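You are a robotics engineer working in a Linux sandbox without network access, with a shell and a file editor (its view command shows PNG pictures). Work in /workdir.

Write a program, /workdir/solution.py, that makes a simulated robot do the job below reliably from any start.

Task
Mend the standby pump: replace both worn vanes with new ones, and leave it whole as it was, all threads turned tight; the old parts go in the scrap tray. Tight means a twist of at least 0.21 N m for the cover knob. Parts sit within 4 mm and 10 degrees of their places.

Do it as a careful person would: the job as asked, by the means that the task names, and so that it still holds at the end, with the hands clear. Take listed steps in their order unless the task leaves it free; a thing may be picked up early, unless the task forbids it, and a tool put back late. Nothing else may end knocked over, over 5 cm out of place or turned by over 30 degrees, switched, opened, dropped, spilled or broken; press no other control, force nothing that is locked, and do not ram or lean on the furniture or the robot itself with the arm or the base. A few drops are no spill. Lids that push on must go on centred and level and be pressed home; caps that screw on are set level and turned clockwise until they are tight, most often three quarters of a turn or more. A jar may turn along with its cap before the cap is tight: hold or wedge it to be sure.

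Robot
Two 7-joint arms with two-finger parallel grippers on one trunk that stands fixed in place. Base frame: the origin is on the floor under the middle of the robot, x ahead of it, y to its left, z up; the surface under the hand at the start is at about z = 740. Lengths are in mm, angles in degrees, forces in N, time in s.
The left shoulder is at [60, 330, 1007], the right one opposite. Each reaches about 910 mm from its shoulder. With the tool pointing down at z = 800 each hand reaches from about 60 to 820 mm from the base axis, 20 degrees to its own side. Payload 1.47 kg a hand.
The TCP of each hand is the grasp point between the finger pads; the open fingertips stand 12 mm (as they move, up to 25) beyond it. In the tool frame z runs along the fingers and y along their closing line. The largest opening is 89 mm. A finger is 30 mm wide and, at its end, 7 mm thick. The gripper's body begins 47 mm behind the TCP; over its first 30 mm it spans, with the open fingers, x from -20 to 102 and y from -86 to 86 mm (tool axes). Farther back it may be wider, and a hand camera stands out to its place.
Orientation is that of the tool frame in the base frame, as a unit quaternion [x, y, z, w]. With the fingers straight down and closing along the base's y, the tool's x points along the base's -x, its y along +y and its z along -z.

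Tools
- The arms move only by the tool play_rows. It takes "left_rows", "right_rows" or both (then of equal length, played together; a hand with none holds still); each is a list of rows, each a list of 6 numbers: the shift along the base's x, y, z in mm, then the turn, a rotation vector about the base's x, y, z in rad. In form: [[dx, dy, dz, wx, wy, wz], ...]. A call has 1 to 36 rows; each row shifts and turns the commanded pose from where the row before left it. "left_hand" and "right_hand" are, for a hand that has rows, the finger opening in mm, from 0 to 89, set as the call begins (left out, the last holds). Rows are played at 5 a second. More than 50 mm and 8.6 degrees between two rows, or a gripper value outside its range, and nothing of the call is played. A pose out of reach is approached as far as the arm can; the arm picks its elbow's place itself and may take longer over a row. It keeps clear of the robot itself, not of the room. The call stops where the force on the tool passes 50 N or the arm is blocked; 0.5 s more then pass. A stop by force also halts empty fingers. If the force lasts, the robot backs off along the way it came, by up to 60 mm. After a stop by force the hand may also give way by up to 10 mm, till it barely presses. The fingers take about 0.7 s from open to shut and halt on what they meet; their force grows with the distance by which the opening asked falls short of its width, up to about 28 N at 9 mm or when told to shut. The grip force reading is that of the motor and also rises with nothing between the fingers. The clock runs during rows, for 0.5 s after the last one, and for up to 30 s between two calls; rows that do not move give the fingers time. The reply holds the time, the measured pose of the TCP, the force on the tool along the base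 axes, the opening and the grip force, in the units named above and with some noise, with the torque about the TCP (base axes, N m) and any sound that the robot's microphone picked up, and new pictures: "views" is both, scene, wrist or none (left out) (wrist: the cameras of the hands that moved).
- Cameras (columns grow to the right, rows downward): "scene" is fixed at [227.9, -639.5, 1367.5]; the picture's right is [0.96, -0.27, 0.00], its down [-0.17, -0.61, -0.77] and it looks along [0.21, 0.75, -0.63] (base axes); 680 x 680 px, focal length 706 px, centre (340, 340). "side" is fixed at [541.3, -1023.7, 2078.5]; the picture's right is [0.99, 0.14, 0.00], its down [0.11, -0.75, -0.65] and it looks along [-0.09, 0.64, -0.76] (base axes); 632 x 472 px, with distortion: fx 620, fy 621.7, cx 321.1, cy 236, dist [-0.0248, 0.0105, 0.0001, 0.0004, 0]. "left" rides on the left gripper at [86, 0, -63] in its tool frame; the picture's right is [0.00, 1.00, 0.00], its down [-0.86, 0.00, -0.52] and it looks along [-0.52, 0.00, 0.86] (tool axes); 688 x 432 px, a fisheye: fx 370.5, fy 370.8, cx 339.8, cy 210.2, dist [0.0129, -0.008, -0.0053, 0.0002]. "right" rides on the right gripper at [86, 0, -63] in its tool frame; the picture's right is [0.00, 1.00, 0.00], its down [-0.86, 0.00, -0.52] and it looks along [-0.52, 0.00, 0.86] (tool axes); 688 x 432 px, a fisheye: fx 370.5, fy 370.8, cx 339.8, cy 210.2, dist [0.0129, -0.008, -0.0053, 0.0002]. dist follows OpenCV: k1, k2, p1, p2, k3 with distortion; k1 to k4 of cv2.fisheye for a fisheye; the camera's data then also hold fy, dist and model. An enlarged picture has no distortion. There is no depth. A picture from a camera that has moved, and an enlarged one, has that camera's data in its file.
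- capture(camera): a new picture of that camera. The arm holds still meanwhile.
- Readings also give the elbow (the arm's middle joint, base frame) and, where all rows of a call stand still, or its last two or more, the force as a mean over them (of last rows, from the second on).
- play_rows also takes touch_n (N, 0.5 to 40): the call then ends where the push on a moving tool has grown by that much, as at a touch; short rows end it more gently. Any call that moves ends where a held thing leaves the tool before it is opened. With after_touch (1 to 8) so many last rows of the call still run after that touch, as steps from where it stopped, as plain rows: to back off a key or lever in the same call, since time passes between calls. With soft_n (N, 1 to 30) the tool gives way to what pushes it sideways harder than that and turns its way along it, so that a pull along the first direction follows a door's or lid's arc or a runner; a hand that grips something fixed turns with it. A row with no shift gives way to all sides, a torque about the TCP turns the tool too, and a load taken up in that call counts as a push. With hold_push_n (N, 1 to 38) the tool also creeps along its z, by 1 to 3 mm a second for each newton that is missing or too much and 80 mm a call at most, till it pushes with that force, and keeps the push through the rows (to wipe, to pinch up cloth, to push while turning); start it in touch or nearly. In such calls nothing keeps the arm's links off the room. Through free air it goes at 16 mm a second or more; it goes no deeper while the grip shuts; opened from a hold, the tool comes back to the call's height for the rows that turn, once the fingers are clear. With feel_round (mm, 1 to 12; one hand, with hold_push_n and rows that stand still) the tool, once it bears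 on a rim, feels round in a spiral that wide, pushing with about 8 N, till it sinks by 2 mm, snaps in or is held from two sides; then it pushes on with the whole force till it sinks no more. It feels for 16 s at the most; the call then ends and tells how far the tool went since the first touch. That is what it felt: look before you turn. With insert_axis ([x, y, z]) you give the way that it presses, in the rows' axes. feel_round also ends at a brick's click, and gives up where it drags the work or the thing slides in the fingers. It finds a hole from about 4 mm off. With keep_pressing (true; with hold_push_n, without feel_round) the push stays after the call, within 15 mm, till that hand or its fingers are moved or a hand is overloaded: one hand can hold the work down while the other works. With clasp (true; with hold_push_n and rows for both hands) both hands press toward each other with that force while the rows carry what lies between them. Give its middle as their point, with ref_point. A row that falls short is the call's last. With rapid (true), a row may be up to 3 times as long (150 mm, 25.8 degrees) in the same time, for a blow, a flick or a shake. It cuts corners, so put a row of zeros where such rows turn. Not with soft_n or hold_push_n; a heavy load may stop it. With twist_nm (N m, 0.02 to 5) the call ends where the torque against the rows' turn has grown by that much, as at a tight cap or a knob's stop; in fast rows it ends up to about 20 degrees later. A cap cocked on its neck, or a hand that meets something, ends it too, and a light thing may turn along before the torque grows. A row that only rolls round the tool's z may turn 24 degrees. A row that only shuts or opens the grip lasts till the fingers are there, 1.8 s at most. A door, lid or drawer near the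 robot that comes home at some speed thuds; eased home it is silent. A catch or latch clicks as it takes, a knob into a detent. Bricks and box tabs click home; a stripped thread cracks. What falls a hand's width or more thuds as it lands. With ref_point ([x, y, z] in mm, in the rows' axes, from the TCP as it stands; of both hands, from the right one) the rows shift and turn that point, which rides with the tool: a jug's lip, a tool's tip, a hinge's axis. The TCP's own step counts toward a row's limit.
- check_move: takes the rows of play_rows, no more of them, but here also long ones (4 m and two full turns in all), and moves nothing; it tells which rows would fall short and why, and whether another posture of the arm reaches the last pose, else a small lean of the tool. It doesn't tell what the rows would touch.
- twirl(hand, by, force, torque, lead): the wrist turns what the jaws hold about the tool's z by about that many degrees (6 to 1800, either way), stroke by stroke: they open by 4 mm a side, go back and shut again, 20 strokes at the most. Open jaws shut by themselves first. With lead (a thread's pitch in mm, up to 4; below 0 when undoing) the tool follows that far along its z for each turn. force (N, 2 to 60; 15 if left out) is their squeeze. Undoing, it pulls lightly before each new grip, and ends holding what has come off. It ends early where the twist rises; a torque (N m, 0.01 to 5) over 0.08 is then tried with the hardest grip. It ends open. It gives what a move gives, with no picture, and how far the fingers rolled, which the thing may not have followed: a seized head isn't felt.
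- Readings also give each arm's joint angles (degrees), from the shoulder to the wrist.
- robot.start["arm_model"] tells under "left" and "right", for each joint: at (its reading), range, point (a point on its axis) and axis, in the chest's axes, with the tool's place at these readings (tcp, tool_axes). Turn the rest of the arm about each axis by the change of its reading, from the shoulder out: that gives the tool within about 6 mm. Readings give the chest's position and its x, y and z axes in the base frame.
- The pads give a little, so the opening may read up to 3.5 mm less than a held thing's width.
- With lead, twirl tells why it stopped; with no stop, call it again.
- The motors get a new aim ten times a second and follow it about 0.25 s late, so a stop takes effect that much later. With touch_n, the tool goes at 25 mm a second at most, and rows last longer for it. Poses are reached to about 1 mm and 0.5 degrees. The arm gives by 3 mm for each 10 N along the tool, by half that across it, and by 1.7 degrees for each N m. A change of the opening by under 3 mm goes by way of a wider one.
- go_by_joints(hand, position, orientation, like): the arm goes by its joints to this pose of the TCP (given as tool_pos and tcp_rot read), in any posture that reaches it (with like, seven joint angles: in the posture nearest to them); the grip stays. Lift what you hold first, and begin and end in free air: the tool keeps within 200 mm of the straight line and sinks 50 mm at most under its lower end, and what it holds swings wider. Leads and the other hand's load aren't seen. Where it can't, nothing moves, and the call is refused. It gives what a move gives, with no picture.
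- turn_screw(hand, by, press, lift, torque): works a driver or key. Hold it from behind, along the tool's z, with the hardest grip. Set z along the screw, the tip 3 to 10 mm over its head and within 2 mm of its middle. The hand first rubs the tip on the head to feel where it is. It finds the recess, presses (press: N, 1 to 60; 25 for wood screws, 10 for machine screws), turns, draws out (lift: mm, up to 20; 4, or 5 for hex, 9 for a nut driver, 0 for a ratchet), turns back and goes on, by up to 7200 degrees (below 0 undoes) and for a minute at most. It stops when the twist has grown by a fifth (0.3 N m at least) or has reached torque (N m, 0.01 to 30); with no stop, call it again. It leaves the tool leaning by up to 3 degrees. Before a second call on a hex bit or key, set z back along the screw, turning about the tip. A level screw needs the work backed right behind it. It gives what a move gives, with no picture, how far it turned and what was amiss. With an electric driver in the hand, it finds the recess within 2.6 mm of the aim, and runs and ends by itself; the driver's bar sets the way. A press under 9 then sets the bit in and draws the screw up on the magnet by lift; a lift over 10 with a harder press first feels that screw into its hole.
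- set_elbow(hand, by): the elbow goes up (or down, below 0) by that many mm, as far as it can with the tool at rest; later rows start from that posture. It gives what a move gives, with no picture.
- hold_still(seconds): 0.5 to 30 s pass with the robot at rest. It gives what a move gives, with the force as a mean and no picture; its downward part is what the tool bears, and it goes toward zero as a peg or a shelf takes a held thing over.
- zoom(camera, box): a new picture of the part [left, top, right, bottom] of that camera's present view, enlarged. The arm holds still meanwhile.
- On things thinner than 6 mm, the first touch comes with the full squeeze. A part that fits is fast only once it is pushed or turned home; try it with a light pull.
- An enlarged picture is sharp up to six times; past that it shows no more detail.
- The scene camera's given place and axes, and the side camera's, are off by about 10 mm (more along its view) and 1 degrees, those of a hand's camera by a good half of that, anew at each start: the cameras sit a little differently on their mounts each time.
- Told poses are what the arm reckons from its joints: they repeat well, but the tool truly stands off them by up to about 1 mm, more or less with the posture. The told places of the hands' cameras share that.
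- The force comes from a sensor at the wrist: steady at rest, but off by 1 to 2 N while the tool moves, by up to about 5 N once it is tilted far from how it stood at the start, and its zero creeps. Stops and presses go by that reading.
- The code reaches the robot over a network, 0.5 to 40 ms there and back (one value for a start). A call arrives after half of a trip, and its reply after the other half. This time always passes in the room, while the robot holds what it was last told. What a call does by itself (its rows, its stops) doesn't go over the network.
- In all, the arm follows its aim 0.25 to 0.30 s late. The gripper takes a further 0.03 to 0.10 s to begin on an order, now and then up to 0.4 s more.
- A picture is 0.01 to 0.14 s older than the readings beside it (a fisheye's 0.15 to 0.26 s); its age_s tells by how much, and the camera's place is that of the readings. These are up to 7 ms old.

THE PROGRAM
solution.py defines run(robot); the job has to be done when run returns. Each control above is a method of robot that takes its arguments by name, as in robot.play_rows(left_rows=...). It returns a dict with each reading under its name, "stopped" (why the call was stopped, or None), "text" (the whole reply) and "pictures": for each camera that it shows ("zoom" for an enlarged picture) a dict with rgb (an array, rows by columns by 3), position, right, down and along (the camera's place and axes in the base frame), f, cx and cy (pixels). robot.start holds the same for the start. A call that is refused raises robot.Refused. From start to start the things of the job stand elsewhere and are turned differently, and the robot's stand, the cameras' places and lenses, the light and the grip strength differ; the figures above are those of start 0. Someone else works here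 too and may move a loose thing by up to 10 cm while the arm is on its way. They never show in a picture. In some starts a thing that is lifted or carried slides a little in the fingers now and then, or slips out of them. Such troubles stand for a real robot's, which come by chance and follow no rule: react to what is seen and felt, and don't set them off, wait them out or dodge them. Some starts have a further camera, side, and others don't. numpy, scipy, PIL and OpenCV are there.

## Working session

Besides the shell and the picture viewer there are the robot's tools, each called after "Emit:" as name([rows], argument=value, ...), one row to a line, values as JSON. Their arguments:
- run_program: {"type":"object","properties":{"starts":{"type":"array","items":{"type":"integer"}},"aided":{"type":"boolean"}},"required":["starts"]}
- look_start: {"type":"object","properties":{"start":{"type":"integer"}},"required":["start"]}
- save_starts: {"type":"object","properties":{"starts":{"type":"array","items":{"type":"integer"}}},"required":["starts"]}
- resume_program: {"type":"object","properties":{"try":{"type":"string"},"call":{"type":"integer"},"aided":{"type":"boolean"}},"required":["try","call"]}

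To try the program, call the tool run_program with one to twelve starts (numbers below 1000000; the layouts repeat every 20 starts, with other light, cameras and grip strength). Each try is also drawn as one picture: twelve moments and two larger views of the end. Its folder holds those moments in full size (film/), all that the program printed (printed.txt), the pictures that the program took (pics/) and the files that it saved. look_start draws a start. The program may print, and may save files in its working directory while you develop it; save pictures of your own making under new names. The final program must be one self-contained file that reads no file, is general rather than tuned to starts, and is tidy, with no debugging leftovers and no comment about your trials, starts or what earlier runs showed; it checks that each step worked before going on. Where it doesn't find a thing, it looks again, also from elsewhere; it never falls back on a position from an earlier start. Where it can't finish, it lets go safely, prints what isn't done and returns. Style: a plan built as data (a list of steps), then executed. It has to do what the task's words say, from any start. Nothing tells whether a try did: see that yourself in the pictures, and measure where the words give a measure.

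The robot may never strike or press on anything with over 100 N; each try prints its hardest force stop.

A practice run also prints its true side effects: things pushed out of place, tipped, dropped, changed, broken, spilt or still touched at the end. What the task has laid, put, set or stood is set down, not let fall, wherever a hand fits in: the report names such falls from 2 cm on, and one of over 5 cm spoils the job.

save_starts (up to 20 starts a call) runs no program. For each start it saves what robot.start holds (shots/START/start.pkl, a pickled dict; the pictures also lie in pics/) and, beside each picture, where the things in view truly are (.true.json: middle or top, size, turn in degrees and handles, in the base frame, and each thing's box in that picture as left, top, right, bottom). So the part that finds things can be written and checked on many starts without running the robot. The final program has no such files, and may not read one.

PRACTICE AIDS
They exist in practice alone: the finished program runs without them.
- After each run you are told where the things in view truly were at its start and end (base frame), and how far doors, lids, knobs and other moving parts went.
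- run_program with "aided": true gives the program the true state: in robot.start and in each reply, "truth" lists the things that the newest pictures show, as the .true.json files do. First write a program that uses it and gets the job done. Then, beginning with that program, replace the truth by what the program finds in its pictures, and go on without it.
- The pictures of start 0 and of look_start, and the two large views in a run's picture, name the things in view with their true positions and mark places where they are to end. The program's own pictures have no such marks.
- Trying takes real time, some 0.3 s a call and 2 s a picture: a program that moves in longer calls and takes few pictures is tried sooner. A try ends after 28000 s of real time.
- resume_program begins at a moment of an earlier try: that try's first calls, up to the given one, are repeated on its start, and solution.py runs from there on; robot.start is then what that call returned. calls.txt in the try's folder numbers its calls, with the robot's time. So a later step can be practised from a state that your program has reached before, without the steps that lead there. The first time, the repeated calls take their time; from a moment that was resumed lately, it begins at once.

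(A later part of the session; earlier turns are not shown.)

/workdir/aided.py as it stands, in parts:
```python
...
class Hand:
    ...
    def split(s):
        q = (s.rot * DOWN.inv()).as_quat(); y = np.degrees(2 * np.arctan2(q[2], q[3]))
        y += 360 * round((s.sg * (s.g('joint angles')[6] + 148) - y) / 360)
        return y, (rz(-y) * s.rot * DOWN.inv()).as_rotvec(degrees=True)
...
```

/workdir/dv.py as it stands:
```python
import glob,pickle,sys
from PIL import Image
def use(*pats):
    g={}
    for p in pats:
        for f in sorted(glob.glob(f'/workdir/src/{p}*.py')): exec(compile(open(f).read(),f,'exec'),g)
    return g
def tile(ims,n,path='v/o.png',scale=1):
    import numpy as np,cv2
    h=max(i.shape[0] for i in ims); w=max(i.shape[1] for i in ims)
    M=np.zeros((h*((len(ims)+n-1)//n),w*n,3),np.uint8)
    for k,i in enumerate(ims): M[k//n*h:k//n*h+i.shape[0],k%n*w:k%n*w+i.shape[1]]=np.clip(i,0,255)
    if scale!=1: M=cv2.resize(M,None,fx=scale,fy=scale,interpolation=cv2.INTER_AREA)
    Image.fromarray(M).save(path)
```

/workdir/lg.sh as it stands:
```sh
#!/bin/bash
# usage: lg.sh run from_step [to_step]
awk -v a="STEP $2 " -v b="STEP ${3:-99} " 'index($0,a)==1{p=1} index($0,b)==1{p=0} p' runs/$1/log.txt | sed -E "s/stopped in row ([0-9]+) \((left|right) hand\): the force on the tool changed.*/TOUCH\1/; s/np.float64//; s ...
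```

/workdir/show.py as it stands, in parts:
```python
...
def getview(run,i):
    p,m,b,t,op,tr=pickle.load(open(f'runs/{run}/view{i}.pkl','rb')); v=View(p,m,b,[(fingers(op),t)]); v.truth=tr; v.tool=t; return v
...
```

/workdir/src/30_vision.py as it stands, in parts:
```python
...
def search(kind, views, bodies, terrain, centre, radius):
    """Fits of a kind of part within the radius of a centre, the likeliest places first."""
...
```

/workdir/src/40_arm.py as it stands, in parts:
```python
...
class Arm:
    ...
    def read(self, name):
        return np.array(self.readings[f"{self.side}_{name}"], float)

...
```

```bash
cd /workdir; W=210 ./lg.sh 024_start2 11 13 | grep -v "polish.*sup 0\.[0-3]" | grep -v "^ #.* 1[5-9] [lr] .*J\[.*\] $" | head -190
```

```text
STEP 11 lay the second worn vane in the scrap tray call 227 real 1178s
 #228 t756.9 4 r [468.1 -279.5 859.3 -35. -0.1 -8.] F[1.4 0.2 0.2] op46.4 
 #229 t759.9 go_by_joints r [468.3 -280.2 859. -35. -0.2 -8.2] F[0.6 0.2 0.1] op46.4 J[0 -5 9 144 -9 36 -129] {'position': [468.1, -279.5, 859.3], 'orientation': [0.3, 0.951, -0.022, 0.066], 'like': [7.05415923
 check_move: left hand would fall short: row 3 (row 3: the arm is stretched; short by 17.0 mm and 3.0 degrees; no clear posture reaches the last pose from here; it
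 check_move: left hand would fall short: row 3 (row 3: the arm would meet the other arm; short by 37.0 mm and 6.0 degrees; no clear posture reaches the last pose f
 check_move: left hand would fall short: row 5 (row 5: the arm would meet the other arm; short by 79.0 mm and 33.0 degrees; no clear posture reaches the last pose 
 check_move: left hand would fall short: row 5 (row 5: the arm would meet the other arm; short by 40.0 mm and 17.0 degrees; no clear posture reaches the last pose 
 plan_move second worn vane 16x24 -> right w5 o20 c0 pick [390.6 34.9 821.8 -225.3 0 0] place [477.3 -215.9 791. -268.4 20. 0.]
 #237 t766.9 29 r [391.4 35.9 857.8 -225.3 -0.1 0.2] F[0.7 -0.1 0.4] op19.8 J[25 14 24 121 -8 47 99] {'right_hand': 20} 
 refit [45] WORN_VANE sup 0.85 at [398.1 25.8 794.8] tilt 0.2 yaw 135.5 | err [0.1 -1.2 -0.2] true tilt 0 yaw 135.0
 #239 t768.3 3 r [391. 34.7 857.8 -224.8 -0.1 0.2] F[1.1 0.3 0.2] op19.8 
 #240 t771.2 12 r [389.7 34.6 821.6 -224.3 0.1 -0.3] F[1. 0.3 0.3] op19.8 J[26 17 23 122 -10 42 99] {'touch_n': 3} 
 #241 t772.8 4 r [389.7 34.6 821.6 -224.3 0.1 -0.3] F[1. 0.1 0.3] op5.3 {'right_hand': 0} 
 #242 t776.1 13 r [389.8 34.1 877. -224.3 0.1 -0.3] F[0.7 0. 0.2] op4.9 J[25 11 24 120 -6 50 96] {'touch_n': 12} 
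 DELIBERATE DROP second worn vane 0.65297054591722
 #243 t779.6 14 r [438.2 -104.6 829.6 -248.9 11.3 -0.2] F[0.8 0.1 0.4] op4.9 J[16 14 15 123 -2 55 100] 
 #244 t781.0 4 r [446.4 -128.4 824. -253. 13.2 -0.2] F[1.1 0.1 -0.1] op16.7 {'right_hand': 17} 
 #245 t782.5 4 r [446.4 -128.3 824. -253. 13.2 -0.2] F[1.2 -0.1 0.1] op0.0 {'right_hand': 0} 
TROUBLE the second worn vane slipped out of the right hand
 #247 t785.1 8 r [445.3 -163.4 879.9 -264.8 0. -8.] F[0.8 -0.1 -0.3] op0.0 
 polish [47] WORN_VANE sup 0.85 at [464.7 -127.7 742.5] tilt 90.0 yaw -8.6 | err [0.7 0.3 0.5] true tilt 90 yaw 171.0
 #256 t796.4 5 r [466.7 -128.3 831.8 -35. 0.1 -7.9] F[0.7 0.2 0.4] op0.0 
 polish [48] WORN_VANE sup 0.82 at [464.3 -128. 742.5] tilt 90.0 yaw -8.5 | err [0.3 0 0.5] true tilt 90 yaw 171.0
 plan_move second worn vane 16x24 -> NONE
 check_move: left hand would fall short: row 3 (row 3: the arm would meet the other arm; short by 164.0 mm and 5.0 degrees; no clear posture reaches the last pose 
 check_move: left hand would fall short: row 3 (row 3: the arm would meet the other arm; short by 196.0 mm and 9.0 degrees; no clear posture reaches the last pose 
 check_move: left hand would fall short: row 3 (row 3: the arm would meet the other arm; short by 203.0 mm and 9.0 degrees; no clear posture reaches the last pose 
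 check_move: left hand would fall short: row 4 (row 4: the arm would meet the other arm; short by 147.0 mm and 34.0 degrees; no clear posture reaches the last pose
 check_move: left hand would fall short: row 4 (row 4: the arm would meet the other arm; short by 158.0 mm and 38.0 degrees; no clear posture reaches the last pose
 check_move: left hand would fall short: row 4 (row 4: the arm would meet the other arm; short by 164.0 mm and 39.0 degrees; no clear posture reaches the last pose
 check_move: left hand would fall short: row 4 (row 4: the arm is stretched; short by 52.0 mm and 13.0 degrees; no clear posture reaches the last pose from here; i
 check_move: left hand would fall short: row 4 (row 4: the arm is stretched; short by 41.0 mm and 11.0 degrees; no clear posture reaches the last pose from here; i
 check_move: left hand would fall short: row 4 (row 4: the arm would meet the other arm; short by 153.0 mm and 39.0 degrees; no clear posture reaches the last pose
 check_move: left hand would fall short: row 4 (row 4: the arm would meet the other arm; short by 157.0 mm and 40.0 degrees; no clear posture reaches the last pose
 check_move: left hand would fall short: row 3 (row 3: the arm would meet the other arm; short by 135.0 mm and 3.0 degrees; no clear posture reaches the last pose 
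 plan_move second worn vane 82x24 -> right w29 o44 c152 pick [462. -142.9 769.2 -278.5 0 -22.] place [448.5 -228.7 788.9 -178.4 0. 48.]
 #277 t808.7 7 r [459.4 -156.1 802.3 -278.4 0.2 -22.1] F[1.3 -0.5 -0.2] op44.1 {'right_hand': 44} 
 refit [49] WORN_VANE sup 1.00 at [464.1 -127.3 742.4] tilt 90.1 yaw 171.4 | err [0.1 0.7 0.4] true tilt 90 yaw 171.0
 #279 t810.1 3 r [460. -155.2 802.3 -278.4 0.2 -22.1] F[1.5 -0.5 -0.2] op44.1 
 #280 t814.2 20 r [461.4 -140.8 767.3 -278.3 0.2 -22.1] F[1.5 -0.5 0.3] op44.1 J[17 14 5 139 51 23 73] {'touch_n': 3} TOUCH18
 #281 t815.4 3 r [461.5 -141.1 768.6 -278.4 0.2 -22.1] F[1.3 -0.6 -0.2] op44.1 
 #282 t817.2 4 r [461.5 -141.8 768.7 -278.9 0.2 -22.1] F[1.5 -0.4 -0.5] op28.9 {'right_hand': 0} 
 #283 t818.9 5 r [461.8 -142. 780.4 -278.9 0.2 -22.1] F[1.5 -0.5 -0.5] op28.9 {'touch_n': 12} 
 #284 t821.3 27 r [457.3 -165.6 804.5 -251. 0 -2.7] F[0.7 -0.2 0.6] op0.0 J[25 9 -3 137 6 35 88] stopped in row 10 (right hand): the held thing left the tool; the commanded pose is now the measured one
TROUBLE the second worn vane slipped out of the right hand
 #286 t823.7 7 r [457.6 -181.9 880.4 -265. 0.1 -7.9] F[1.2 -0.3 -0.2] op0.0 
 polish [51] WORN_VANE sup 0.88 at [458.2 -153.9 742.5] tilt 90.0 yaw -173.0 | err [0.2 0.1 0.5] true tilt 90 yaw -173.0
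 #295 t835.0 5 r [460.3 -154.6 832.5 -35. 0.1 -7.9] F[1. 0.1 0.3] op0.0 
 polish [52] WORN_VANE sup 0.83 at [457.9 -154.2 742.4] tilt 90.0 yaw -173.1 | err [-0.1 -0.2 0.4] true tilt 90 yaw -173.0
 plan_move second worn vane 16x24 -> NONE
 check_move: left hand would fall short: row 3 (row 3: the arm would meet the other arm; short by 165.0 mm and 5.0 degrees; no clear posture reaches the last pose 
 check_move: left hand would fall short: row 3 (row 3: the arm would meet the other arm; short by 197.0 mm and 9.0 degrees; no clear posture reaches the last pose 
 check_move: left hand would fall short: row 3, 4, 5, 6 (row 3: the arm would meet the other arm; short by 6.0 mm and 0.0 degrees; another posture of the arm reach
 check_move: left hand would fall short: row 4 (row 4: the arm would meet the other arm; short by 159.0 mm and 39.0 degrees; no clear posture reaches the last pose
 check_move: left hand would fall short: row 3, 4 (row 3: the arm would meet the other arm; short by 15.0 mm and 4.0 degrees; no clear posture reaches the last pos
 check_move: left hand would fall short: row 3, 4 (row 3: the arm would meet the other arm; short by 25.0 mm and 6.0 degrees; no clear posture reaches the last pos
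 plan_move second worn vane 84x24 -> right w29 o44 c152 pick [459.7 -169.3 769.2 -263.1 0 -22.] place [448.4 -228.7 789. -178.4 0. 48.]
 #312 t846.5 5 r [461. -182.7 802.8 -263.4 0.1 -22.] F[1.4 -0.9 -0.4] op43.7 {'right_hand': 44} 
 refit [53] WORN_VANE sup 0.97 at [458. -160.5 742.2] tilt 90.2 yaw -173.5 | err [0. -6.5 0.2] true tilt 90 yaw -173.0
 #314 t848.1 4 r [461. -188.4 803.2 -263.4 0. -21.9] F[1.5 -0.6 -0.2] op43.7 
 #315 t849.9 20 r [460.9 -184.3 792.5 -263.4 0.1 -22.] F[1.4 -0.5 -0.2] op44.1 J[25 11 -12 138 42 37 61] {'touch_n': 3} TOUCH7
 #316 t851.7 6 r [462.7 -197.5 825.5 -263.4 0. -21.9] F[1.5 -0.5 -0.8] op43.7 
TROUBLE the fingers met something on their way to the second worn vane
 #318 t853.9 6 r [458.9 -182.1 867.8 -265. -0.1 -7.7] F[0.9 -0.2 -0.3] op43.7 
 polish [54] WORN_VANE sup 0.65 at [459.4 -163.4 742.6] tilt 90.0 yaw -173.8 | err [1.4 -9.4 0.6] true tilt 90 yaw -173.0
 polish [55] WORN_VANE sup 0.89 at [458.5 -153.9 742.4] tilt 90.0 yaw 6.9 | err [0.5 0.1 0.4] true tilt 90 yaw -173.0
 #327 t864.9 4 r [460.3 -154.5 831.4 -35. -0.1 -8.2] F[0.3 0.1 0.5] op43.7 
 polish [56] WORN_VANE sup 0.82 at [457.9 -155. 742.2] tilt 92.2 yaw 5.7 | err [-0.1 -1. 0.2] true tilt 90 yaw -173.0
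 plan_move second worn vane 16x24 -> NONE
 check_move: left hand would fall short: row 4, 5, 6 (row 4: the arm would meet the other arm; short by 29.0 mm and 36.0 degrees; another posture of the arm reache
 check_move: left hand would fall short: row 3 (row 3: the arm would meet the other arm; short by 200.0 mm and 9.0 degrees; no clear posture reaches the last pose 
 check_move: left hand would fall short: row 3 (row 3: the arm would meet the other arm; short by 168.0 mm and 5.0 degrees; no clear posture reaches the last pose 
 plan_move second worn vane 80x24 -> right w29 o44 c189 pick [454.8 -139.5 770.4 -265. -3.3 22.] place [448.2 -228.7 790.8 1.6 0 -45.8]
 #341 t876.7 7 r [451.3 -126.7 803.5 -265. -3. 21.8] F[0.6 0.5 0.6] op43.7 {'right_hand': 44} 
 refit [57] WORN_VANE sup 1.00 at [457.5 -153. 742.1] tilt 87.9 yaw -173.7 | err [-0.5 1. 0.1] true tilt 90 yaw -173.0
 #343 t878.1 3 r [451. -124.4 803.9 -264.5 -3.4 22.1] F[0.8 0.5 0.9] op43.7 
 #344 t882.3 20 r [454.8 -138.8 768.9 -264.5 -3.4 22.] F[0.4 0.1 1.3] op44.1 J[48 20 -14 128 -24 42 138] {'touch_n': 3} TOUCH18
 #345 t883.4 3 r [453.7 -138.6 769.9 -264.5 -3.4 22.1] F[0.5 0.5 0.6] op43.7 
 #346 t885.2 4 r [454.3 -137.9 770.1 -264.5 -3.4 22.1] F[0.5 0.2 0.8] op29.3 {'right_hand': 0} 
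 #347 t886.9 5 r [454.2 -138.1 783.3 -264.5 -3.4 22.1] F[0.6 0.7 0.7] op29.3 {'touch_n': 12} 
 #348 t894.9 36 r [451.1 -205.3 846.4 -64.3 -0.6 -29.1] F[0.3 0.3 0.7] op29.3 J[31 3 -1 137 -39 50 -57] 
 #349 t898.3 14 r [450.1 -227.8 822.2 1.4 -0.1 -45.5] F[1.5 0.4 0.7] op28.9 J[25 -4 -10 154 -146 18 -24] 
 refit [58] TRAY_KIND sup 0.81 at [471.8 -253.8 752.6] tilt 0.0 yaw 91.5 | err [1.8 0.2 0.6] true tilt 0 yaw -89.0
 #351 t899.6 3 r [450.6 -229. 822.3 1.4 -0.2 -45.5] F[1.5 0.2 0.4] op28.9 
 #352 t902.7 15 r [450.7 -229. 790. 1.2 0.3 -45.7] F[1.4 0.3 1.3] op29.3 J[26 3 -10 153 -153 23 -14] {'touch_n': 3} TOUCH13
 #353 t904.3 4 r [450.7 -229. 790. 1.2 0.3 -45.7] F[1.7 0.1 0.9] op50.2 {'right_hand': 50} 
 #354 t905.9 5 r [424.4 -230.1 814.6 1.2 0.3 -45.8] F[1.7 0.4 0.6] op50.2 
 #356 t909.8 14 r [453.7 -215.1 885. -35. 0 -7.9] F[0.5 -0.1 0.5] op50.2 J[28 -8 -9 141 -11 42 -118] 
 #362 t918.5 20 r [471.9 -250. 885.4 -265. 0.1 -8.1] F[1.1 -0.3 0.1] op50.2 J[19 -3 -12 135 10 48 86] 
 polish [60] WORN_VANE sup 0.90 at [475.7 -228.3 746.7] tilt 90.0 yaw 95.0 | err [-0.3 -0.3 0.7] true tilt 90 yaw 95.0
 #365 t921.6 5 r [474.7 -226.6 836.6 -265. 0.2 -8.] F[1. -0.4 -0.1] op50.2 
 polish [61] WORN_VANE sup 0.79 at [475.2 -228.6 746.3] tilt 86.3 yaw 95.5 | err [-0.8 -0.6 0.3] true tilt 90 yaw 95.0
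STEP 12 fit the first new vane call 372 real 1463s
 plan_move first new vane 16x4 -> left w5 o20 c0 pick [423.1 199.2 787.9 -1.2 -0.2 0.4] place [451.3 35. 821.8 44.7 0. 0]
 #376 t940.2 22 l [422.7 199.8 823.5 -1.3 -0.3 0.5] F[0.5 1.3 -0.9] op20.1 J[109 -49 -88 140 -59 61 -119] {'left_hand': 20} 
 refit [62] NEW_VANE sup 0.92 at [411.1 200. 761.] tilt 0.4 yaw -0.4 | err [1.1 0 -1.] true tilt 0 yaw 0.0
 #378 t941.6 3 l [423.6 200. 823.4 -0.6 -0.2 0.5] F[0.3 1.5 -0.6] op20.1 
 #379 t944.4 11 l [423.5 200.3 787.8 -0.6 -0.2 0.5] F[0.4 1.2 -0.8] op20.1 J[114 -49 -95 141 -64 56 -116] {'touch_n': 3} 
 #380 t946.0 4 l [423.5 200.3 787.8 -0.6 -0.2 0.5] F[0.3 1.3 -0.9] op4.9 {'left_hand': 0} 
 #381 t948.3 8 l [423.3 200. 815.8 -0.6 -0.2 0.5] F[0.3 1.4 -1.4] op4.9 {'touch_n': 12} 
 DELIBERATE DROP first new vane 0.7143428697280844
 #382 t951.4 11 l [440.4 102.2 888.9 26.6 0.2 0.2] F[0.4 1.7 -1.2] op4.9 J[127 -40 -87 126 -45 65 -89] 
 #383 t952.8 4 l [443.4 79.5 880. 32.7 0. 0] F[0.2 1.4 -1.] op16.7 {'left_hand': 17} 
 #384 t954.4 4 l [443.4 79.5 879.9 32.7 0. 0.1] F[0.3 1.5 -1.] op0.0 {'left_hand': 0} 
TROUBLE the first new vane slipped out of the left hand
 #385 t956.3 5 l [443.3 79.2 924. 32.7 0. 0.1] F[0.1 1.3 -0.9] op0.0 
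 #386 t959.2 go_by_joints l [443.2 79.5 924. 32.6 0. -0.3] F[0.1 1.4 -0.9] op0.0 J[35 0 -2 124 0 56 -114] {'position': [443.3, 79.2, 924.0], 'orientation': [-0.282, 0.96, 0.0, -0.001], 'like': [33.1974365721732
 #388 t960.6 4 l [411. 57.8 937. 35.2 0.3 -7.9] F[-0.4 1.3 -0.7] op0.0 
 polish [66] NEW_VANE sup 0.79 at [559. 129.3 747.6] tilt 96.7 yaw 115.2 | err [2. -0.7 -0.4] true tilt 84 yaw -65.0
 #397 t973.6 12 l [559.7 132.7 843.5 264.8 0.1 -7.9] F[0.6 0.8 -1.1] op0.0 J[28 20 -10 113 16 46 93] 
 #400 t981.6 36 l [544.6 120.7 898.2 34.8 0.2 -7.9] F[-0.1 0.8 -0.8] op0.0 J[13 13 13 114 -13 50 -111] 
 #401 t982.8 3 l [545.5 120.6 864.2 34.9 0.2 -7.9] F[-0.2 1.1 -0.6] op0.0 
 polish [67] NEW_VANE sup 0.82 at [558.2 130.2 748.] tilt 97.4 yaw 115.9 | err [1.2 0.2 0.] true tilt 84 yaw -65.0
 plan_move first new vane 16x4 -> NONE
 plan_move first new vane 124x72 -> left w44 o59 c110 pick [558.9 136.1 771.3 115. 7.6 21.9] place [295.4 92.2 766.4 119.8 0. 4.1]
 #408 t992.6 20 l [557.5 150.8 804.6 114.9 7.6 21.8] F[0.5 0.9 -0.4] op59.3 J[7 22 7 121 35 35 -80] {'left_hand': 59} 
 refit [68] NEW_VANE sup 0.92 at [557.8 130.7 747.9] tilt 82.6 yaw -64.4 | err [0.8 0.7 -0.1] true tilt 84 yaw -65.0
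 #410 t994.0 3 l [557.5 150.8 804.7 114.3 7.6 21.9] F[0.9 0.9 -0.5] op59.3 
 #411 t998.2 20 l [559. 136.9 769.3 114.6 7.6 22.] F[0.8 1. -0.2] op59.3 J[10 27 7 120 38 31 -83] {'touch_n': 3} TOUCH18
 #412 t999.4 3 l [559.2 137.7 771.5 114.6 7.6 22.] F[1.1 0.8 -0.5] op59.3 
 #413 t1000.9 4 l [560.8 139. 774.7 114.8 7. 22.2] F[2.8 2.8 5.1] op0.0 {'left_hand': 0} 
 #414 t1003.3 4 l [560.9 138.5 774.4 114.7 7.1 22.] F[0.8 0.8 -0.5] op58.9 {'left_hand': 59} 
 #415 t1004.9 5 l [557.1 151.9 804.4 114.8 7.4 22.] F[1. 0.8 -0.4] op59.3 
TROUBLE the fingers missed the first new vane
 #417 t1011.1 26 l [534.9 115.3 879.9 35. 0.4 -7.9] F[-0.2 1.2 -0.6] op59.3 J[16 13 11 116 -13 48 -109] 
 #420 t1018.9 35 l [569.9 239.4 1004.7 265. -0.1 -8.1] F[0.4 1.3 -1.] op58.9 J[17 8 -11 102 10 71 88] 
 #423 t1024.6 25 l [560.5 20.8 1004.8 92.1 0.2 -8.] F[-0.1 1.4 -1.3] op59.3 J[26 28 12 73 -12 85 -50] 
 polish [70] NEW_VANE sup 0.80 at [543.9 123.6 748.8] tilt 97.3 yaw 111.7 | err [1.9 -0.4 -0.2] true tilt 83 yaw -69.0
 #426 t1029.7 14 l [540.8 122.4 844.6 35.2 0. -7.9] F[-0.3 1.2 -1.] op58.9 J[11 17 15 118 -17 42 -107] 
 #429 t1037.6 36 l [553.4 222.3 990.6 264.8 0 -7.9] F[0.3 1.2 -1.] op58.9 J[14 6 -6 107 9 68 90] 
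 #432 t1043.1 24 l [546.8 23.7 990.4 92. 0.2 -8.1] F[-0.5 1.6 -1.3] op59.3 J[24 25 15 80 -12 81 -48] 
 polish [71] NEW_VANE sup 0.84 at [543.6 123.3 748.7] tilt 98.2 yaw 112.7 | err [1.6 -0.7 -0.3] true tilt 83 yaw -69.0
 plan_move first new vane 16x4 -> NONE
 plan_move first new vane 162x72 -> left w44 o59 c102 pick [545. 129.2 771.6 111.5 8.4 21.8] place [293. 85. 766. 119.8 0. 3.2]
 #436 t1048.9 16 l [544.9 143.5 804.5 111.6 8.5 22.] F[0.7 1.1 -0.9] op58.9 J[3 21 12 122 32 36 -81] {'left_hand': 59} 
 refit [72] NEW_VANE sup 0.84 at [543.1 124.2 748.7] tilt 81.9 yaw -67.9 | err [1.1 0.2 -0.3] true tilt 83 yaw -69.0
 #438 t1050.4 3 l [544.6 144.8 805. 111.2 8.4 22.] F[1. 0.8 -1.] op58.9 
 #439 t1054.8 20 l [545.1 129.2 769.9 111.2 8.3 21.9] F[0. 0.9 0.2] op58.9 J[4 27 14 121 34 31 -82] {'touch_n': 3} TOUCH19
 #440 t1056.0 3 l [545.6 130.4 771.8 111.2 8.4 22.] F[0.7 1.1 -0.9] op59.3 
 #441 t1057.5 4 l [546.2 131.9 774.8 111.2 8.4 22.1] F[-0.9 4.8 7.4] op0.0 {'left_hand': 0} 
 #442 t1060.2 4 l [546.3 132.2 774.4 111.2 8.5 22.1] F[0.9 1.4 -0.9] op58.9 {'left_hand': 59} 
 #443 t1061.8 5 l [545.7 144.8 804.5 111.2 8.5 22.1] F[0.8 1.2 -1.] op58.9 
TROUBLE the fingers missed the first new vane
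 #445 t1068.0 26 l [520. 109.3 880.3 35. 0.1 -8.1] F[-0.5 1.1 -0.9] op59.3 J[10 12 19 119 -15 47 -107] 
 #448 t1075.8 35 l [553.1 232.7 1005.1 264.9 -0.2 -8.] F[0.3 1.3 -1.3] op58.9 J[12 5 -4 105 9 70 89] 
 #451 t1081.3 24 l [546.7 14.7 1005.8 92.2 0. -7.9] F[-0.2 1.5 -1.5] op59.3 J[21 27 20 76 -15 85 -46] 
 polish [73] NEW_VANE sup 0.85 at [539.4 120.4 749.6] tilt 81.9 yaw -68.6 | err [1.4 -0.6 -0.4] true tilt 83 yaw -70.0
 #454 t1085.4 14 l [536.5 119.1 845.5 35.4 0.1 -8.1] F[-0.3 1.2 -0.7] op59.3 J[4 18 23 118 -21 43 -104] 
 #457 t1093.3 36 l [539.8 122.2 912.5 265. -0.1 -8.] F[0.3 1.1 -1.] op59.3 J[18 12 3 112 9 54 101] 
 #458 t1094.7 4 l [539.2 122.7 845.6 265. -0.1 -7.9] F[0.1 1.1 -1.4] op59.3 
 #461 t1102.0 33 l [539.1 115.9 845.5 92. -0.1 -8.3] F[-0.2 1.3 -1.] op59.3 J[11 22 17 109 -17 55 -50] 
 polish [74] NEW_VANE sup 0.86 at [539.1 120.3 750.4] tilt 81.8 yaw -69.3 | err [1.1 -0.7 0.4] true tilt 83 yaw -70.0
 plan_move first new vane 16x4 -> NONE
 plan_move first new vane 134x72 -> left w44 o59 c141 pick [537.2 136.6 770.1 107.7 8.2 10.9] place [284.1 89.7 767.4 119.8 0. -14.]
 #465 t1107.9 18 l [540.3 144.2 804.8 107.6 8.1 10.9] F[1.1 1.1 -1.5] op58.9 J[2 23 16 117 12 42 -65] {'left_hand': 59} 
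 refit [75] NEW_VANE sup 0.95 at [539.3 120.8 750.3] tilt 81.8 yaw -69.0 | err [1.3 -0.2 0.3] true tilt 83 yaw -70.0
 #467 t1109.4 3 l [540.5 145.4 804.8 108.1 8.1 11.] F[0.5 1.1 -1.3] op59.3 
 #468 t1113.5 20 l [537.2 137.3 768.3 108.1 8.1 11.] F[0.3 1.4 -0.6] op58.9 J[3 27 15 118 11 36 -64] {'touch_n': 3} TOUCH18
 #469 t1114.7 3 l [537.2 137.5 770.3 108.1 8.1 11.] F[0.5 1.5 -1.7] op59.3 
 #470 t1116.3 4 l [537.1 137.6 770.2 108.1 8.1 11.] F[0.5 1.5 -1.7] op44.1 {'left_hand': 0} 
 #471 t1118.1 5 l [537.3 137.8 781.8 108.1 8.1 11.] F[0.5 1. -1.5] op44.1 {'touch_n': 12} 
 #472 t1124.6 28 l [284.4 90.7 796. 119.8 -0.2 -13.8] F[-0.1 1.7 -2.1] op44.1 J[21 2 27 146 -5 47 -8] 
 refit [76] NEW_VANE sup 0.87 at [287.3 85.5 770.6] tilt 90.2 yaw -59.8 | err [0.3 -0.5 -0.4] true tilt 91 yaw -60.0
 refit [77] NEW_VANE sup 0.84 at [286.9 86.5 769.7] tilt 90.2 yaw -59.8 | err [-0.1 0.5 -1.3] true tilt 91 yaw -60.0
 refit [78] NEW_VANE sup 0.80 at [286.2 88.4 768.1] tilt 90.4 yaw -59.5 | err [-0.8 2.4 -2.9] true tilt 91 yaw -60.0
 #474 t1126.0 3 l [283.9 90.3 796.2 119.5 0.1 -12.3] F[-0.2 1.5 -1.8] op44.1 
 #475 t1129.0 17 l [284.4 89.7 768.3 119.5 0.1 -12.3] F[-0.3 1.8 -0.6] op44.1 J[21 6 27 147 -8 40 -6] {'touch_n': 3} TOUCH12
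 #476 t1130.5 4 l [284.4 89.7 768.3 119.5 0.1 -12.3] F[-0.2 1.6 -1.6] op58.9 {'left_hand': 59} 
 #477 t1132.3 6 l [288.1 83.4 803.7 119.5 0.1 -12.3] F[-0.6 1.5 -1.9] op58.9 
 refit [79] NEW_VANE sup 0.96 at [287. 83.5 741.2] tilt 89.9 yaw -60.4 | err [0 -0.5 -0.8] true tilt 90 yaw -60.0
 plan_move first new vane 16x4 -> NONE
 plan_move first new vane 174x72 -> left w29 o44 c258 pick [260.1 68.8 767.5 210.1 1.2 55.] place [309.8 96.6 792.7 209.8 0. -34.9]
 #481 t1139.8 25 l [234.4 54.6 788.4 209.8 0.9 54.8] F[-2.9 -0.3 1.5] op44.1 J[-19 -44 111 147 -10 44 125] {'left_hand': 44} 
 refit [80] NEW_VANE sup 1.00 at [286.5 81.8 741.1] tilt 89.8 yaw -60.7 | err [-0.5 -2.2 -0.9] true tilt 90 yaw -60.0
 #483 t1141.2 3 l [233.4 52.5 788.4 209.6 0.8 54.8] F[-3. 0. 1.2] op44.1 
 #484 t1145.6 20 l [262.6 67.9 765.9 209.6 0.8 54.8] F[-3.2 0. 1.8] op44.1 J[-26 -47 115 149 -10 37 125] {'touch_n': 3} TOUCH19
 #485 t1146.8 3 l [261.5 67.4 767.2 209.8 0.9 54.8] F[-3.1 0. 1.3] op44.1 
 #486 t1148.3 4 l [261.5 67.4 767.3 209.6 1. 54.8] F[-3.2 -0.1 1.3] op28.9 {'left_hand': 0} 
 #487 t1150.1 5 l [261. 67. 779.9 209.6 1. 54.8] F[-2.8 -0.1 1.1] op28.9 {'touch_n': 12} 
 refit [81] NEW_VANE sup 1.00 at [286.6 82.6 787.4] tilt 0.6 yaw -59.4 | err [-1.4 -1.4 -0.6] true tilt 1 yaw -61.0
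 refit [82] NEW_VANE sup 1.00 at [285.7 82.2 787.] tilt 0.4 yaw -59.4 | err [-2.3 -1.8 -1.] true tilt 1 yaw -61.0
 refit [83] NEW_VANE sup 0.94 at [284.6 81.7 786.6] tilt 0.1 yaw -59.8 | err [-3.4 -2.3 -1.4] true tilt 1 yaw -61.0
 #490 t1155.6 3 l [310.9 96.4 818.7 208.6 0.7 -35.5] F[1.1 1.9 -2.4] op28.9 
 #491 t1158.4 16 l [311. 96.6 792.7 208.6 0.7 -35.5] F[1.4 1.9 -2.] op28.9 J[-1 12 27 139 30 55 33] {'touch_n': 3} TOUCH11
 #492 t1160.0 4 l [311. 96.6 792.7 208.6 0.7 -35.5] F[1.2 1.8 -2.4] op44.1 {'left_hand': 44} 
 #493 t1161.6 5 l [329.1 107.1 822.1 208.6 0.7 -35.5] F[1.3 1.9 -2.4] op44.1 
 refit [84] NEW_VANE sup 0.98 at [288. 83.7 760.5] tilt 0.3 yaw -60.7 | err [0 -1.3 -1.5] true tilt 0 yaw -62.0
 plan_move first new vane 16x4 -> left w5 o20 c0 pick [293.8 73.3 787.6 299.3 -0.1 -0.3] place [451.3 35. 821.8 44.7 0. 0]
 #497 t1167.0 20 l [293.5 73.2 823.2 299.3 -0.4 -0.4] F[0.3 1.4 -1.2] op20.1 J[-15 -18 65 152 27 39 146] {'left_hand': 20} 
 refit [85] NEW_VANE sup 0.96 at [289.8 83.1 760.5] tilt 0.3 yaw -61.9 | err [1.8 -1.9 -1.5] true tilt 0 yaw -62.0
```

```bash
cd /workdir; for f in runs/*/log.txt; do python3 - "$f" <<'E'
import sys,re
L=open(sys.argv[1]).read().split('\n')
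for i,l in enumerate(L):
    if l.startswith('TROUBLE') and 'slipped' in l and not any('DELIBERATE' in x for x in L[max(0,i-5):i]):
        c=[re.sub(r' +',' ',x)[:95] for x in L[max(0,i-6):i] if x.startswith('  #')][-2:]
        m=re.search(r'stopped in row \d+',L[i-1])
        print(sys.argv[1][5:-8],l[8:40],m and m.group(0)); [print('     ',x) for x in c]
E
done; ls runs | tr '\n' ' '
```

```text
018_start12 the cover slipped out of the lef stopped in row 7
       #136 t568.6 12 l [469.2 110.3 906.5 180.3 -0. -0.1] F[-0.1 0.1 -4.8] op27.9 {'touch_n': 12} 
       #137 t570.7 16 l [422.1 126.4 866.7 180.3 0.3 -0.3] F[-1.2 0.5 -0.2] op0.0 stopped in row 7 (l
022_start12 the first worn vane slipped out  stopped in row 12
       #171 t635.6 4 l [501.6 134.1 821.5 44.1 5.1 0.3] F[ 1.7 -2.3 0.1] op5.7 {'left_hand': 0} 
       #172 t638.6 14 l [500.2 135.9 868.4 44. 6. 0.4] F[-0.3 0. 0.3] op0.0 J[ 16 13 9 117 -5 56 -108
023_start12 the first worn vane slipped out  stopped in row 12
       #150 t603.4 4 l [499.5 134.9 822.7 45.5 -0.2 0.1] F[ 0.3 1.1 -0.1] op5.2 {'left_hand': 0} 
       #151 t606.5 14 l [499.6 134.9 869.5 45.5 -0.2 0.1] F[0.3 0.3 0. ] op0.0 J[ 18 9 6 123 -1 48 -1
024_start1 the cover slipped out of the lef stopped in row 9
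       #485 t1160.6 5 l [514.4 234.9 817.7 180.9 -0.1 -0.5] F[-0.3 0.2 -3.3] op27.9 {'touch_n': 12} 
       #486 t1163.1 24 l [485.4 160.5 850.1 181. 0.1 -0.2] F[-0.7 -0.3 2.8] op0.0 J[ 32 8 -10 129 2 4
024_start2 the second worn vane slipped out stopped in row 10
       #283 t818.9 5 r [ 461.8 -142. 780.4 -278.9 0.2 -22.1] F[ 1.5 -0.5 -0.5] op28.9 {'touch_n': 12}
       #284 t821.3 27 r [ 457.3 -165.6 804.5 -251. -0. -2.7] F[ 0.7 -0.2 0.6] op0.0 J[ 25 9 -3 137 6 
002_start0 003_start0 004_start0 005_start0 006_start0 007_start0 008_start0 009_start0 010_start1 010_start6 011_start1 011_start2 011_start21 011_start3 011_start4 011_start5 011_start6 011_start7 012_start0 013_start0 014_start11 014_start12 014_start14 014_start19 014_start2 014_start3 014_start4 014_start5 014_start6 014_start7 015_start0 016_start0 017_start0 018_start12 018_start2 018_start5 019_start0 020_start14 020_start2 021_start0 022_start0 022_start12 022_start14 022_start5 023_start12 024_start1 024_start14 024_start19 024_start2 024_start3 024_start6 024_start8 024_start9 
```

```bash
cd /workdir; ls runs/024_start19 | grep -v "^fit\|^view" | tr '\n' ' '; ls runs/024_start19/film; for s in 3 6 8 19; do echo == $s; grep -n "TROUBLE\|DELIB\|FAILED" runs/024_start$s/log.txt | cut -c1-120; grep -n "plan_move" runs/024_start$s/log.txt | tail -4 | cut -c1-200;  done
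```

```text
calls.txt film film.png log.txt pics printed.txt solution.py state0.pkl state1.pkl state107.pkl state2.pkl state3.pkl state4.pkl state5.pkl state6.pkl state7.pkl 00_0s.png
01_12s.png
02_26s.png
03_44s.png
04_73s.png
05_107s.png
06_122s.png
07_151s.png
08_329s.png
09_434s.png
10_552s.png
11_640s.png
== 3
107:   DELIBERATE DROP right knob 0.5868003695938925
111:TROUBLE the right knob slipped out of the right hand
252:   DELIBERATE DROP first worn vane 0.17976943809048762
256:TROUBLE the first worn vane slipped out of the left hand
329:   DELIBERATE DROP first new vane 0.10047570738915379
333:TROUBLE the first new vane slipped out of the left hand
365:TROUBLE the first new vane lies where the fingers cannot get at it
393:TROUBLE the first new vane lies where the fingers cannot get at it
421:TROUBLE the first new vane lies where the fingers cannot get at it
422:FAILED fit the first new vane call 431
417:   plan_move first new vane 20x72 -> NONE (0.2s)
418:   plan_move first new vane 20x72 -> NONE (0.1s)
419:   plan_move first new vane 20x72 -> NONE (0.4s)
420:   plan_move first new vane 20x72 -> NONE (0.2s)
== 6
77:   DELIBERATE DROP left knob 0.9163068785875671
81:TROUBLE the left knob slipped out of the left hand
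209:   DELIBERATE DROP first new vane 0.6536649005195515
213:TROUBLE the first new vane slipped out of the left hand
370:TROUBLE the first new vane is not where it was
419:TROUBLE the fingers missed the first new vane
470:TROUBLE the fingers missed the first new vane
471:FAILED fit the first new vane call 472
393:   plan_move first new vane 16x4 -> NONE (0.1s)
410:   plan_move first new vane 52x72 -> right w5 o20 c183 pick [ 455.9   90.6  842.4 -134.1    0.    -0. ] place [ 335.2   91.5  792.8 -150.4    0.     0. ] (19.6s)
444:   plan_move first new vane 16x4 -> NONE (0.1s)
461:   plan_move first new vane 52x72 -> right w5 o20 c183 pick [ 461.7   96.4  842.4 -133.7    0.    -0. ] place [ 342.4   95.5  793.1 -150.4    0.    -0. ] (23.1s)
== 8
109:   DELIBERATE DROP right knob 0.9992263402058809
113:TROUBLE the right knob slipped out of the right hand
184:   DELIBERATE DROP first worn vane 0.4365936601766316
188:TROUBLE the first worn vane slipped out of the left hand
222:TROUBLE the fingers missed the first worn vane
243:TROUBLE the fingers missed the first worn vane
266:TROUBLE the fingers missed the first worn vane
267:FAILED lay the first worn vane in the scrap tray call 293
233:   plan_move first worn vane 16x24 -> NONE (0.1s)
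234:   plan_move first worn vane 24x24 -> left w5 o20 c333 pick [410.   15.3 843.  135.   -2.3  -0. ] place [ 404.6 -231.8  808.7   72.6  -20.    -5.6] (2.0s)
256:   plan_move first worn vane 16x24 -> NONE (0.1s)
257:   plan_move first worn vane 36x24 -> left w5 o20 c189 pick [404.3  23.1 842.5 132.3  -0.   -0. ] place [ 411.1 -212.1  809.    71.6  -20.     0. ] (3.3s)
== 19
119:   DELIBERATE DROP right knob 0.8728256802862394
123:TROUBLE the right knob slipped out of the right hand
141:TROUBLE the right knob lies where the fingers cannot get at it
156:TROUBLE the right knob lies where the fingers cannot get at it
171:TROUBLE the right knob lies where the fingers cannot get at it
172:FAILED set the right knob aside call 178
167:   plan_move right knob 26x312 -> NONE (0.1s)
168:   plan_move right knob 26x312 -> NONE (0.1s)
169:   plan_move right knob 26x312 -> NONE (0.1s)
170:   plan_move right knob 26x312 -> NONE (0.1s)
```

```bash
cd /workdir; W=170 ./lg.sh 024_start8 10 | grep -v "check_move" | grep -v "^ #.* [0-9]* [lr] .*J\[.*\] $" | sed -n 8,48p; echo; W=170 ./lg.sh 024_start6 12 | grep "polish\|refit\|TROUB" | awk '$5>0.5 || /TROUB/' | head -40
```

```text
 #197 t692.5 13 l [452. 35.5 876.8 45.3 0.1 0] F[-0.2 0.2 0.1] op5.0 J[36 10 1 120 0 50 -98] {'touch_n': 12} 
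 DELIBERATE DROP first worn vane 0.4365936601766316
 #199 t696.4 4 l [434. -97.4 865.6 59.8 -11. 0] F[0.8 -0.1 0.2] op16.8 {'left_hand': 17} 
 #200 t698.3 4 l [434. -97.4 865.6 59.8 -11. 0] F[0.6 0.1 0.6] op0.0 {'left_hand': 0} 
TROUBLE the first worn vane slipped out of the left hand
 #202 t700.8 8 l [415. -122.6 880.8 34.8 0.1 -8.1] F[0.4 0.1 0.4] op0.0 
 polish [39] WORN_VANE sup 0.07 at [432.5 -112.6 838.1] tilt 12.6 yaw 60.0 | err [32.5 -9.6 84.1] true tilt 90 yaw -178.0
 polish [40] WORN_VANE sup 0.08 at [444.3 28.4 795.] tilt 0.0 yaw 44.1 | err [46.3 1.4 0.] true tilt 0 yaw 135.0
 polish [41] WORN_VANE sup 0.26 at [392.7 -87.5 725.] tilt 117.2 yaw 22.9 | err [-7.3 15.5 -29.] true tilt 90 yaw -178.0
 polish [42] WORN_VANE sup 0.00 at [417. -78.2 730.4] tilt 80.4 yaw 97.0 | err [17. 24.8 -23.6] true tilt 90 yaw -178.0
 polish [43] WORN_VANE sup 0.42 at [406.9 35.6 768.] tilt 90.1 yaw 142.4 | err [8.9 8.6 -27.] true tilt 0 yaw 135.0
 polish [44] WORN_VANE sup 0.40 at [399.2 20.9 757.7] tilt 52.8 yaw 48.3 | err [1.2 -6.1 -37.3] true tilt 0 yaw 135.0
 polish [45] WORN_VANE sup 0.42 at [410.5 25.3 782.7] tilt 90.8 yaw 51.8 | err [12.5 -1.7 -12.3] true tilt 0 yaw 135.0
 polish [46] WORN_VANE sup 0.62 at [395.5 12.9 764.7] tilt 128.3 yaw -24.2 | err [-2.5 -14.1 -30.3] true tilt 0 yaw 135.0
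 polish [47] WORN_VANE sup 0.00 at [423.9 -59.7 758.4] tilt 103.4 yaw -59.4 | err [23.9 43.3 4.4] true tilt 90 yaw -178.0
 polish [48] WORN_VANE sup 0.00 at [420.5 -54.7 759.9] tilt 0.0 yaw 88.5 | err [20.5 48.3 5.9] true tilt 90 yaw -178.0
 polish [49] WORN_VANE sup 0.09 at [432.8 -107.8 839.] tilt 0.0 yaw 63.1 | err [32.8 -4.8 85.] true tilt 90 yaw -178.0
 polish [50] WORN_VANE sup 0.07 at [444.2 26.7 795.] tilt 0.0 yaw 45.2 | err [46.2 -0.3 0.] true tilt 0 yaw 135.0
 polish [51] WORN_VANE sup 0.76 at [402.8 27.3 795.8] tilt 8.5 yaw 135.2 | err [4.8 0.3 0.8] true tilt 0 yaw 135.0
 #220 t725.9 6 l [403.9 29. 885.6 35.1 0.1 -8.] F[-0.2 -0.3 0.1] op0.0 
 polish [52] WORN_VANE sup 0.81 at [403.4 25.1 795.7] tilt 7.3 yaw 134.6 | err [5.4 -1.9 0.7] true tilt 0 yaw 135.0
 plan_move first worn vane 16x24 -> NONE
 plan_move first worn vane 14x24 -> left w5 o20 c354 pick [404.5 20.5 843.1 135. -3. 0] place [406.7 -224.8 809.4 72.8 -20. -6.4]
 #230 t739.7 20 l [402.4 17.9 879. 135.1 -2.9 0.2] F[0.2 0.5 -0.2] op20.1 J[66 6 -23 126 -1 48 -1] {'left_hand': 20} 
 refit [53] WORN_VANE sup 0.96 at [403.2 24.9 795.7] tilt 7.3 yaw 133.6 | err [5.2 -2.1 0.7] true tilt 0 yaw 135.0
 #232 t741.1 3 l [402.2 19. 879. 134.1 -2.8 0.2] F[-0.1 0.2 -0.2] op20.1 
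 #233 t745.1 20 l [403.4 21.3 843.7 134.2 -2.8 0.2] F[0.4 -0.2 0.5] op20.1 J[65 9 -22 129 1 42 -4] {'touch_n': 3} TOUCH17
 #234 t746.2 3 l [403.3 21.3 843.7 134.1 -2.9 0.1] F[0.1 0.2 0.5] op20.1 
 #235 t747.8 4 l [403.3 21.3 843.7 134.1 -2.9 0.1] F[-0.1 0.1 0.1] op0.0 {'left_hand': 0} 
 #236 t749.4 4 l [404.3 21.7 843.9 134.1 -2.9 0.1] F[0.4 0.3 0.1] op20.1 {'left_hand': 20} 
 #237 t750.9 5 l [402.2 19.7 880.2 134.1 -2.8 0.2] F[0.3 -0.1 0.1] op20.1 
TROUBLE the fingers missed the first worn vane
 polish [54] WORN_VANE sup 0.77 at [400.5 24.4 795.3] tilt 7.0 yaw 133.2 | err [2.5 -2.6 0.3] true tilt 0 yaw 135.0
 #248 t765.1 4 l [400.4 23.1 885.7 264.9 0. -8.1] F[0.8 0.6 0.1] op20.1 
 polish [55] WORN_VANE sup 0.79 at [399.7 25.2 794.9] tilt 3.9 yaw 133.5 | err [1.7 -1.8 -0.1] true tilt 0 yaw 135.0
 polish [56] WORN_VANE sup 0.60 at [405.9 15.7 797.2] tilt 56.0 yaw -37.0 | err [7.9 -11.3 2.2] true tilt 0 yaw 135.0
 polish [57] WORN_VANE sup 0.78 at [402.9 25.2 795.7] tilt 6.3 yaw -45.2 | err [4.9 -1.8 0.7] true tilt 0 yaw 135.0
 plan_move first worn vane 16x24 -> NONE
 plan_move first worn vane 24x24 -> left w5 o20 c333 pick [410. 15.3 843. 135. -2.3 0] place [404.6 -231.8 808.7 72.6 -20. -5.6]
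 #258 t779.3 16 l [408.4 13.4 879. 135. -2.4 -0.2] F[0.1 0.1 -0.2] op20.1 J[62 7 -20 124 0 49 -2] {'left_hand': 20} 
 refit [58] WORN_VANE sup 0.96 at [402.8 25. 795.7] tilt 6.3 yaw 133.7 | err [4.8 -2. 0.7] true tilt 0 yaw 135.0

 refit [45] NEW_VANE sup 0.92 at [460.1 299.9 761.9] tilt 0.0 yaw -0.5 | err [0.1 -0.1 -0.1] true tilt 0 yaw 0.0
TROUBLE the first new vane slipped out of the left hand
 polish [57] NEW_VANE sup 0.55 at [478.8 83.4 796.9] tilt 122.7 yaw -13.8 | err [-8.2 -4.6 1.9] true tilt 0 yaw -45.0
 polish [69] NEW_VANE sup 0.54 at [464.2 77.4 795.7] tilt 64.4 yaw 27.6 | err [11.2 -10.6 0.7] true tilt 0 yaw -135.0
 polish [72] NEW_VANE sup 0.51 at [415. -75.7 741.3] tilt 88.7 yaw -105.6 | err [-38. -163.7 -53.7] true tilt 0 yaw -135.0
 polish [73] NEW_VANE sup 0.61 at [417.1 -73.9 738.3] tilt 102.4 yaw 36.4 | err [-35.9 -161.9 -56.7] true tilt 0 yaw -135.0
 polish [82] NEW_VANE sup 0.85 at [460.7 360.4 760.7] tilt 0.6 yaw 175.4 | err [0.7 0.4 -1.3] true tilt 0 yaw 0.0
 polish [83] NEW_VANE sup 0.58 at [460.7 360.6 764.4] tilt 180.0 yaw -4.8 | err [0.7 0.6 2.4] true tilt 0 yaw 0.0
 polish [96] NEW_VANE sup 0.51 at [469.3 123.1 802.8] tilt 110.3 yaw 80.0 | err [16.3 35.1 7.8] true tilt 0 yaw -135.0
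 polish [99] NEW_VANE sup 0.75 at [459.9 359.7 761.4] tilt 180.0 yaw -179.5 | err [-0.1 -0.3 -0.6] true tilt 0 yaw 0.0
 polish [100] NEW_VANE sup 0.65 at [459.9 359.7 761.5] tilt 0.0 yaw 0.6 | err [-0.1 -0.3 -0.5] true tilt 0 yaw 0.0
 polish [107] NEW_VANE sup 0.52 at [476.5 197.2 752.9] tilt 71.4 yaw -173.6 | err [-10.5 109.2 -42.1] true tilt 0 yaw -45.0
 polish [118] NEW_VANE sup 0.68 at [458.6 361.2 758.7] tilt 2.5 yaw -2.2 | err [-1.4 1.2 -3.3] true tilt 0 yaw 0.0
 polish [119] NEW_VANE sup 0.70 at [459.1 359.8 759.4] tilt 2.5 yaw -177.2 | err [-0.9 -0.2 -2.6] true tilt 0 yaw 0.0
 polish [127] NEW_VANE sup 0.73 at [502.7 119.4 771.2] tilt 43.8 yaw -44.1 | err [15.7 31.4 -23.8] true tilt 0 yaw -45.0
 polish [128] NEW_VANE sup 0.66 at [511.5 114.8 770.3] tilt 132.4 yaw -40.3 | err [24.5 26.8 -24.7] true tilt 0 yaw -45.0
 polish [129] NEW_VANE sup 0.57 at [500.6 77.3 812.3] tilt 116.1 yaw -86.6 | err [13.6 -10.7 17.3] true tilt 0 yaw -45.0
 polish [130] NEW_VANE sup 0.54 at [500.6 76.3 813.2] tilt 63.8 yaw 91.5 | err [13.6 -11.7 18.2] true tilt 0 yaw -45.0
 polish [131] NEW_VANE sup 0.67 at [450.4 84.3 795.] tilt 180.0 yaw 43.1 | err [-2.6 -3.7 0] true tilt 0 yaw -135.0
 polish [132] NEW_VANE sup 0.66 at [449.7 83.4 794.6] tilt 180.0 yaw 44.6 | err [-3.3 -4.6 -0.4] true tilt 0 yaw -135.0
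 polish [133] NEW_VANE sup 0.78 at [453.7 88.3 796.9] tilt 177.9 yaw 44.6 | err [0.7 0.3 1.9] true tilt 0 yaw -135.0
 polish [147] NEW_VANE sup 0.68 at [486.5 88.9 795.] tilt 0.0 yaw -48.2 | err [-0.5 0.9 0.] true tilt 0 yaw -45.0
 polish [148] NEW_VANE sup 0.55 at [490. 91.6 797.2] tilt 166.0 yaw 134.1 | err [3. 3.6 2.2] true tilt 0 yaw -45.0
TROUBLE the first new vane is not where it was
 polish [167] NEW_VANE sup 0.62 at [458.6 93.5 804.1] tilt 90.0 yaw 125.5 | err [5.6 5.5 9.1] true tilt 0 yaw -135.0
 refit [168] NEW_VANE sup 0.63 at [459.9 93.3 804.] tilt 90.0 yaw -59.8 | err [6.9 5.3 9.] true tilt 0 yaw -135.0
TROUBLE the fingers missed the first new vane
 polish [169] NEW_VANE sup 0.67 at [458.6 93.3 803.] tilt 90.0 yaw 162.1 | err [5.6 5.3 8.] true tilt 0 yaw -135.0
 polish [174] NEW_VANE sup 0.55 at [438.2 102.2 791.7] tilt 120.0 yaw -117.3 | err [-14.8 14.2 -3.3] true tilt 0 yaw -135.0
 polish [182] NEW_VANE sup 0.67 at [459. 93.5 803.8] tilt 90.0 yaw -138.8 | err [6. 5.5 8.8] true tilt 0 yaw -135.0
 refit [187] NEW_VANE sup 0.51 at [459.4 93.8 803.8] tilt 90.0 yaw -120.2 | err [6.4 5.8 8.8] true tilt 0 yaw -135.0
TROUBLE the fingers missed the first new vane
```

```bash
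cd /workdir; cat > t_end.py <<'E'
import sys
from show import *
ims=[]
for a in sys.argv[1:]:
    run,i=a.split(':'); v=getview(run,int(i)); ims.append((255*(v.picture['rgb']/255.)**.7))
tile(ims,2)
E
for s in 3 19; do ls runs/024_start$s/fit*.pkl | wc -l; ls runs/024_start$s/view*.pkl | wc -l; grep "polish" runs/024_start$s/log.txt | tail -2 | cut -c1-170; done; python3 show.py 024_start3:$(ls runs/024_start3/fit*.pkl | wc -l) 024_start19:$(ls runs/024_start19/fit*.pkl | wc -l)
```

```text
106
79
   polish [105] NEW_VANE sup 0.60 at [456.  197.3 742.4] tilt 90.0 yaw 179.0 | err [ 1.  -0.7  0.4] true tilt 90 yaw -2.0 (0.2s)
   polish [106] NEW_VANE sup 0.60 at [456.  197.3 742.4] tilt 90.0 yaw -1.0 | err [ 1.  -0.7  0.4] true tilt 90 yaw -2.0 (0.2s)
37
40
   polish [36] KNOB_KIND sup 0.76 at [ 445.  -201.4  760.9] tilt 65.5 yaw -104.9 | err [ 1.   0.6 -0.1] true tilt 65 yaw 159.0 (0.1s)
   polish [37] KNOB_KIND sup 0.81 at [ 445.2 -201.7  761.2] tilt 65.6 yaw -104.9 | err [1.2 0.3 0.2] true tilt 65 yaw 159.0 (0.2s)
```

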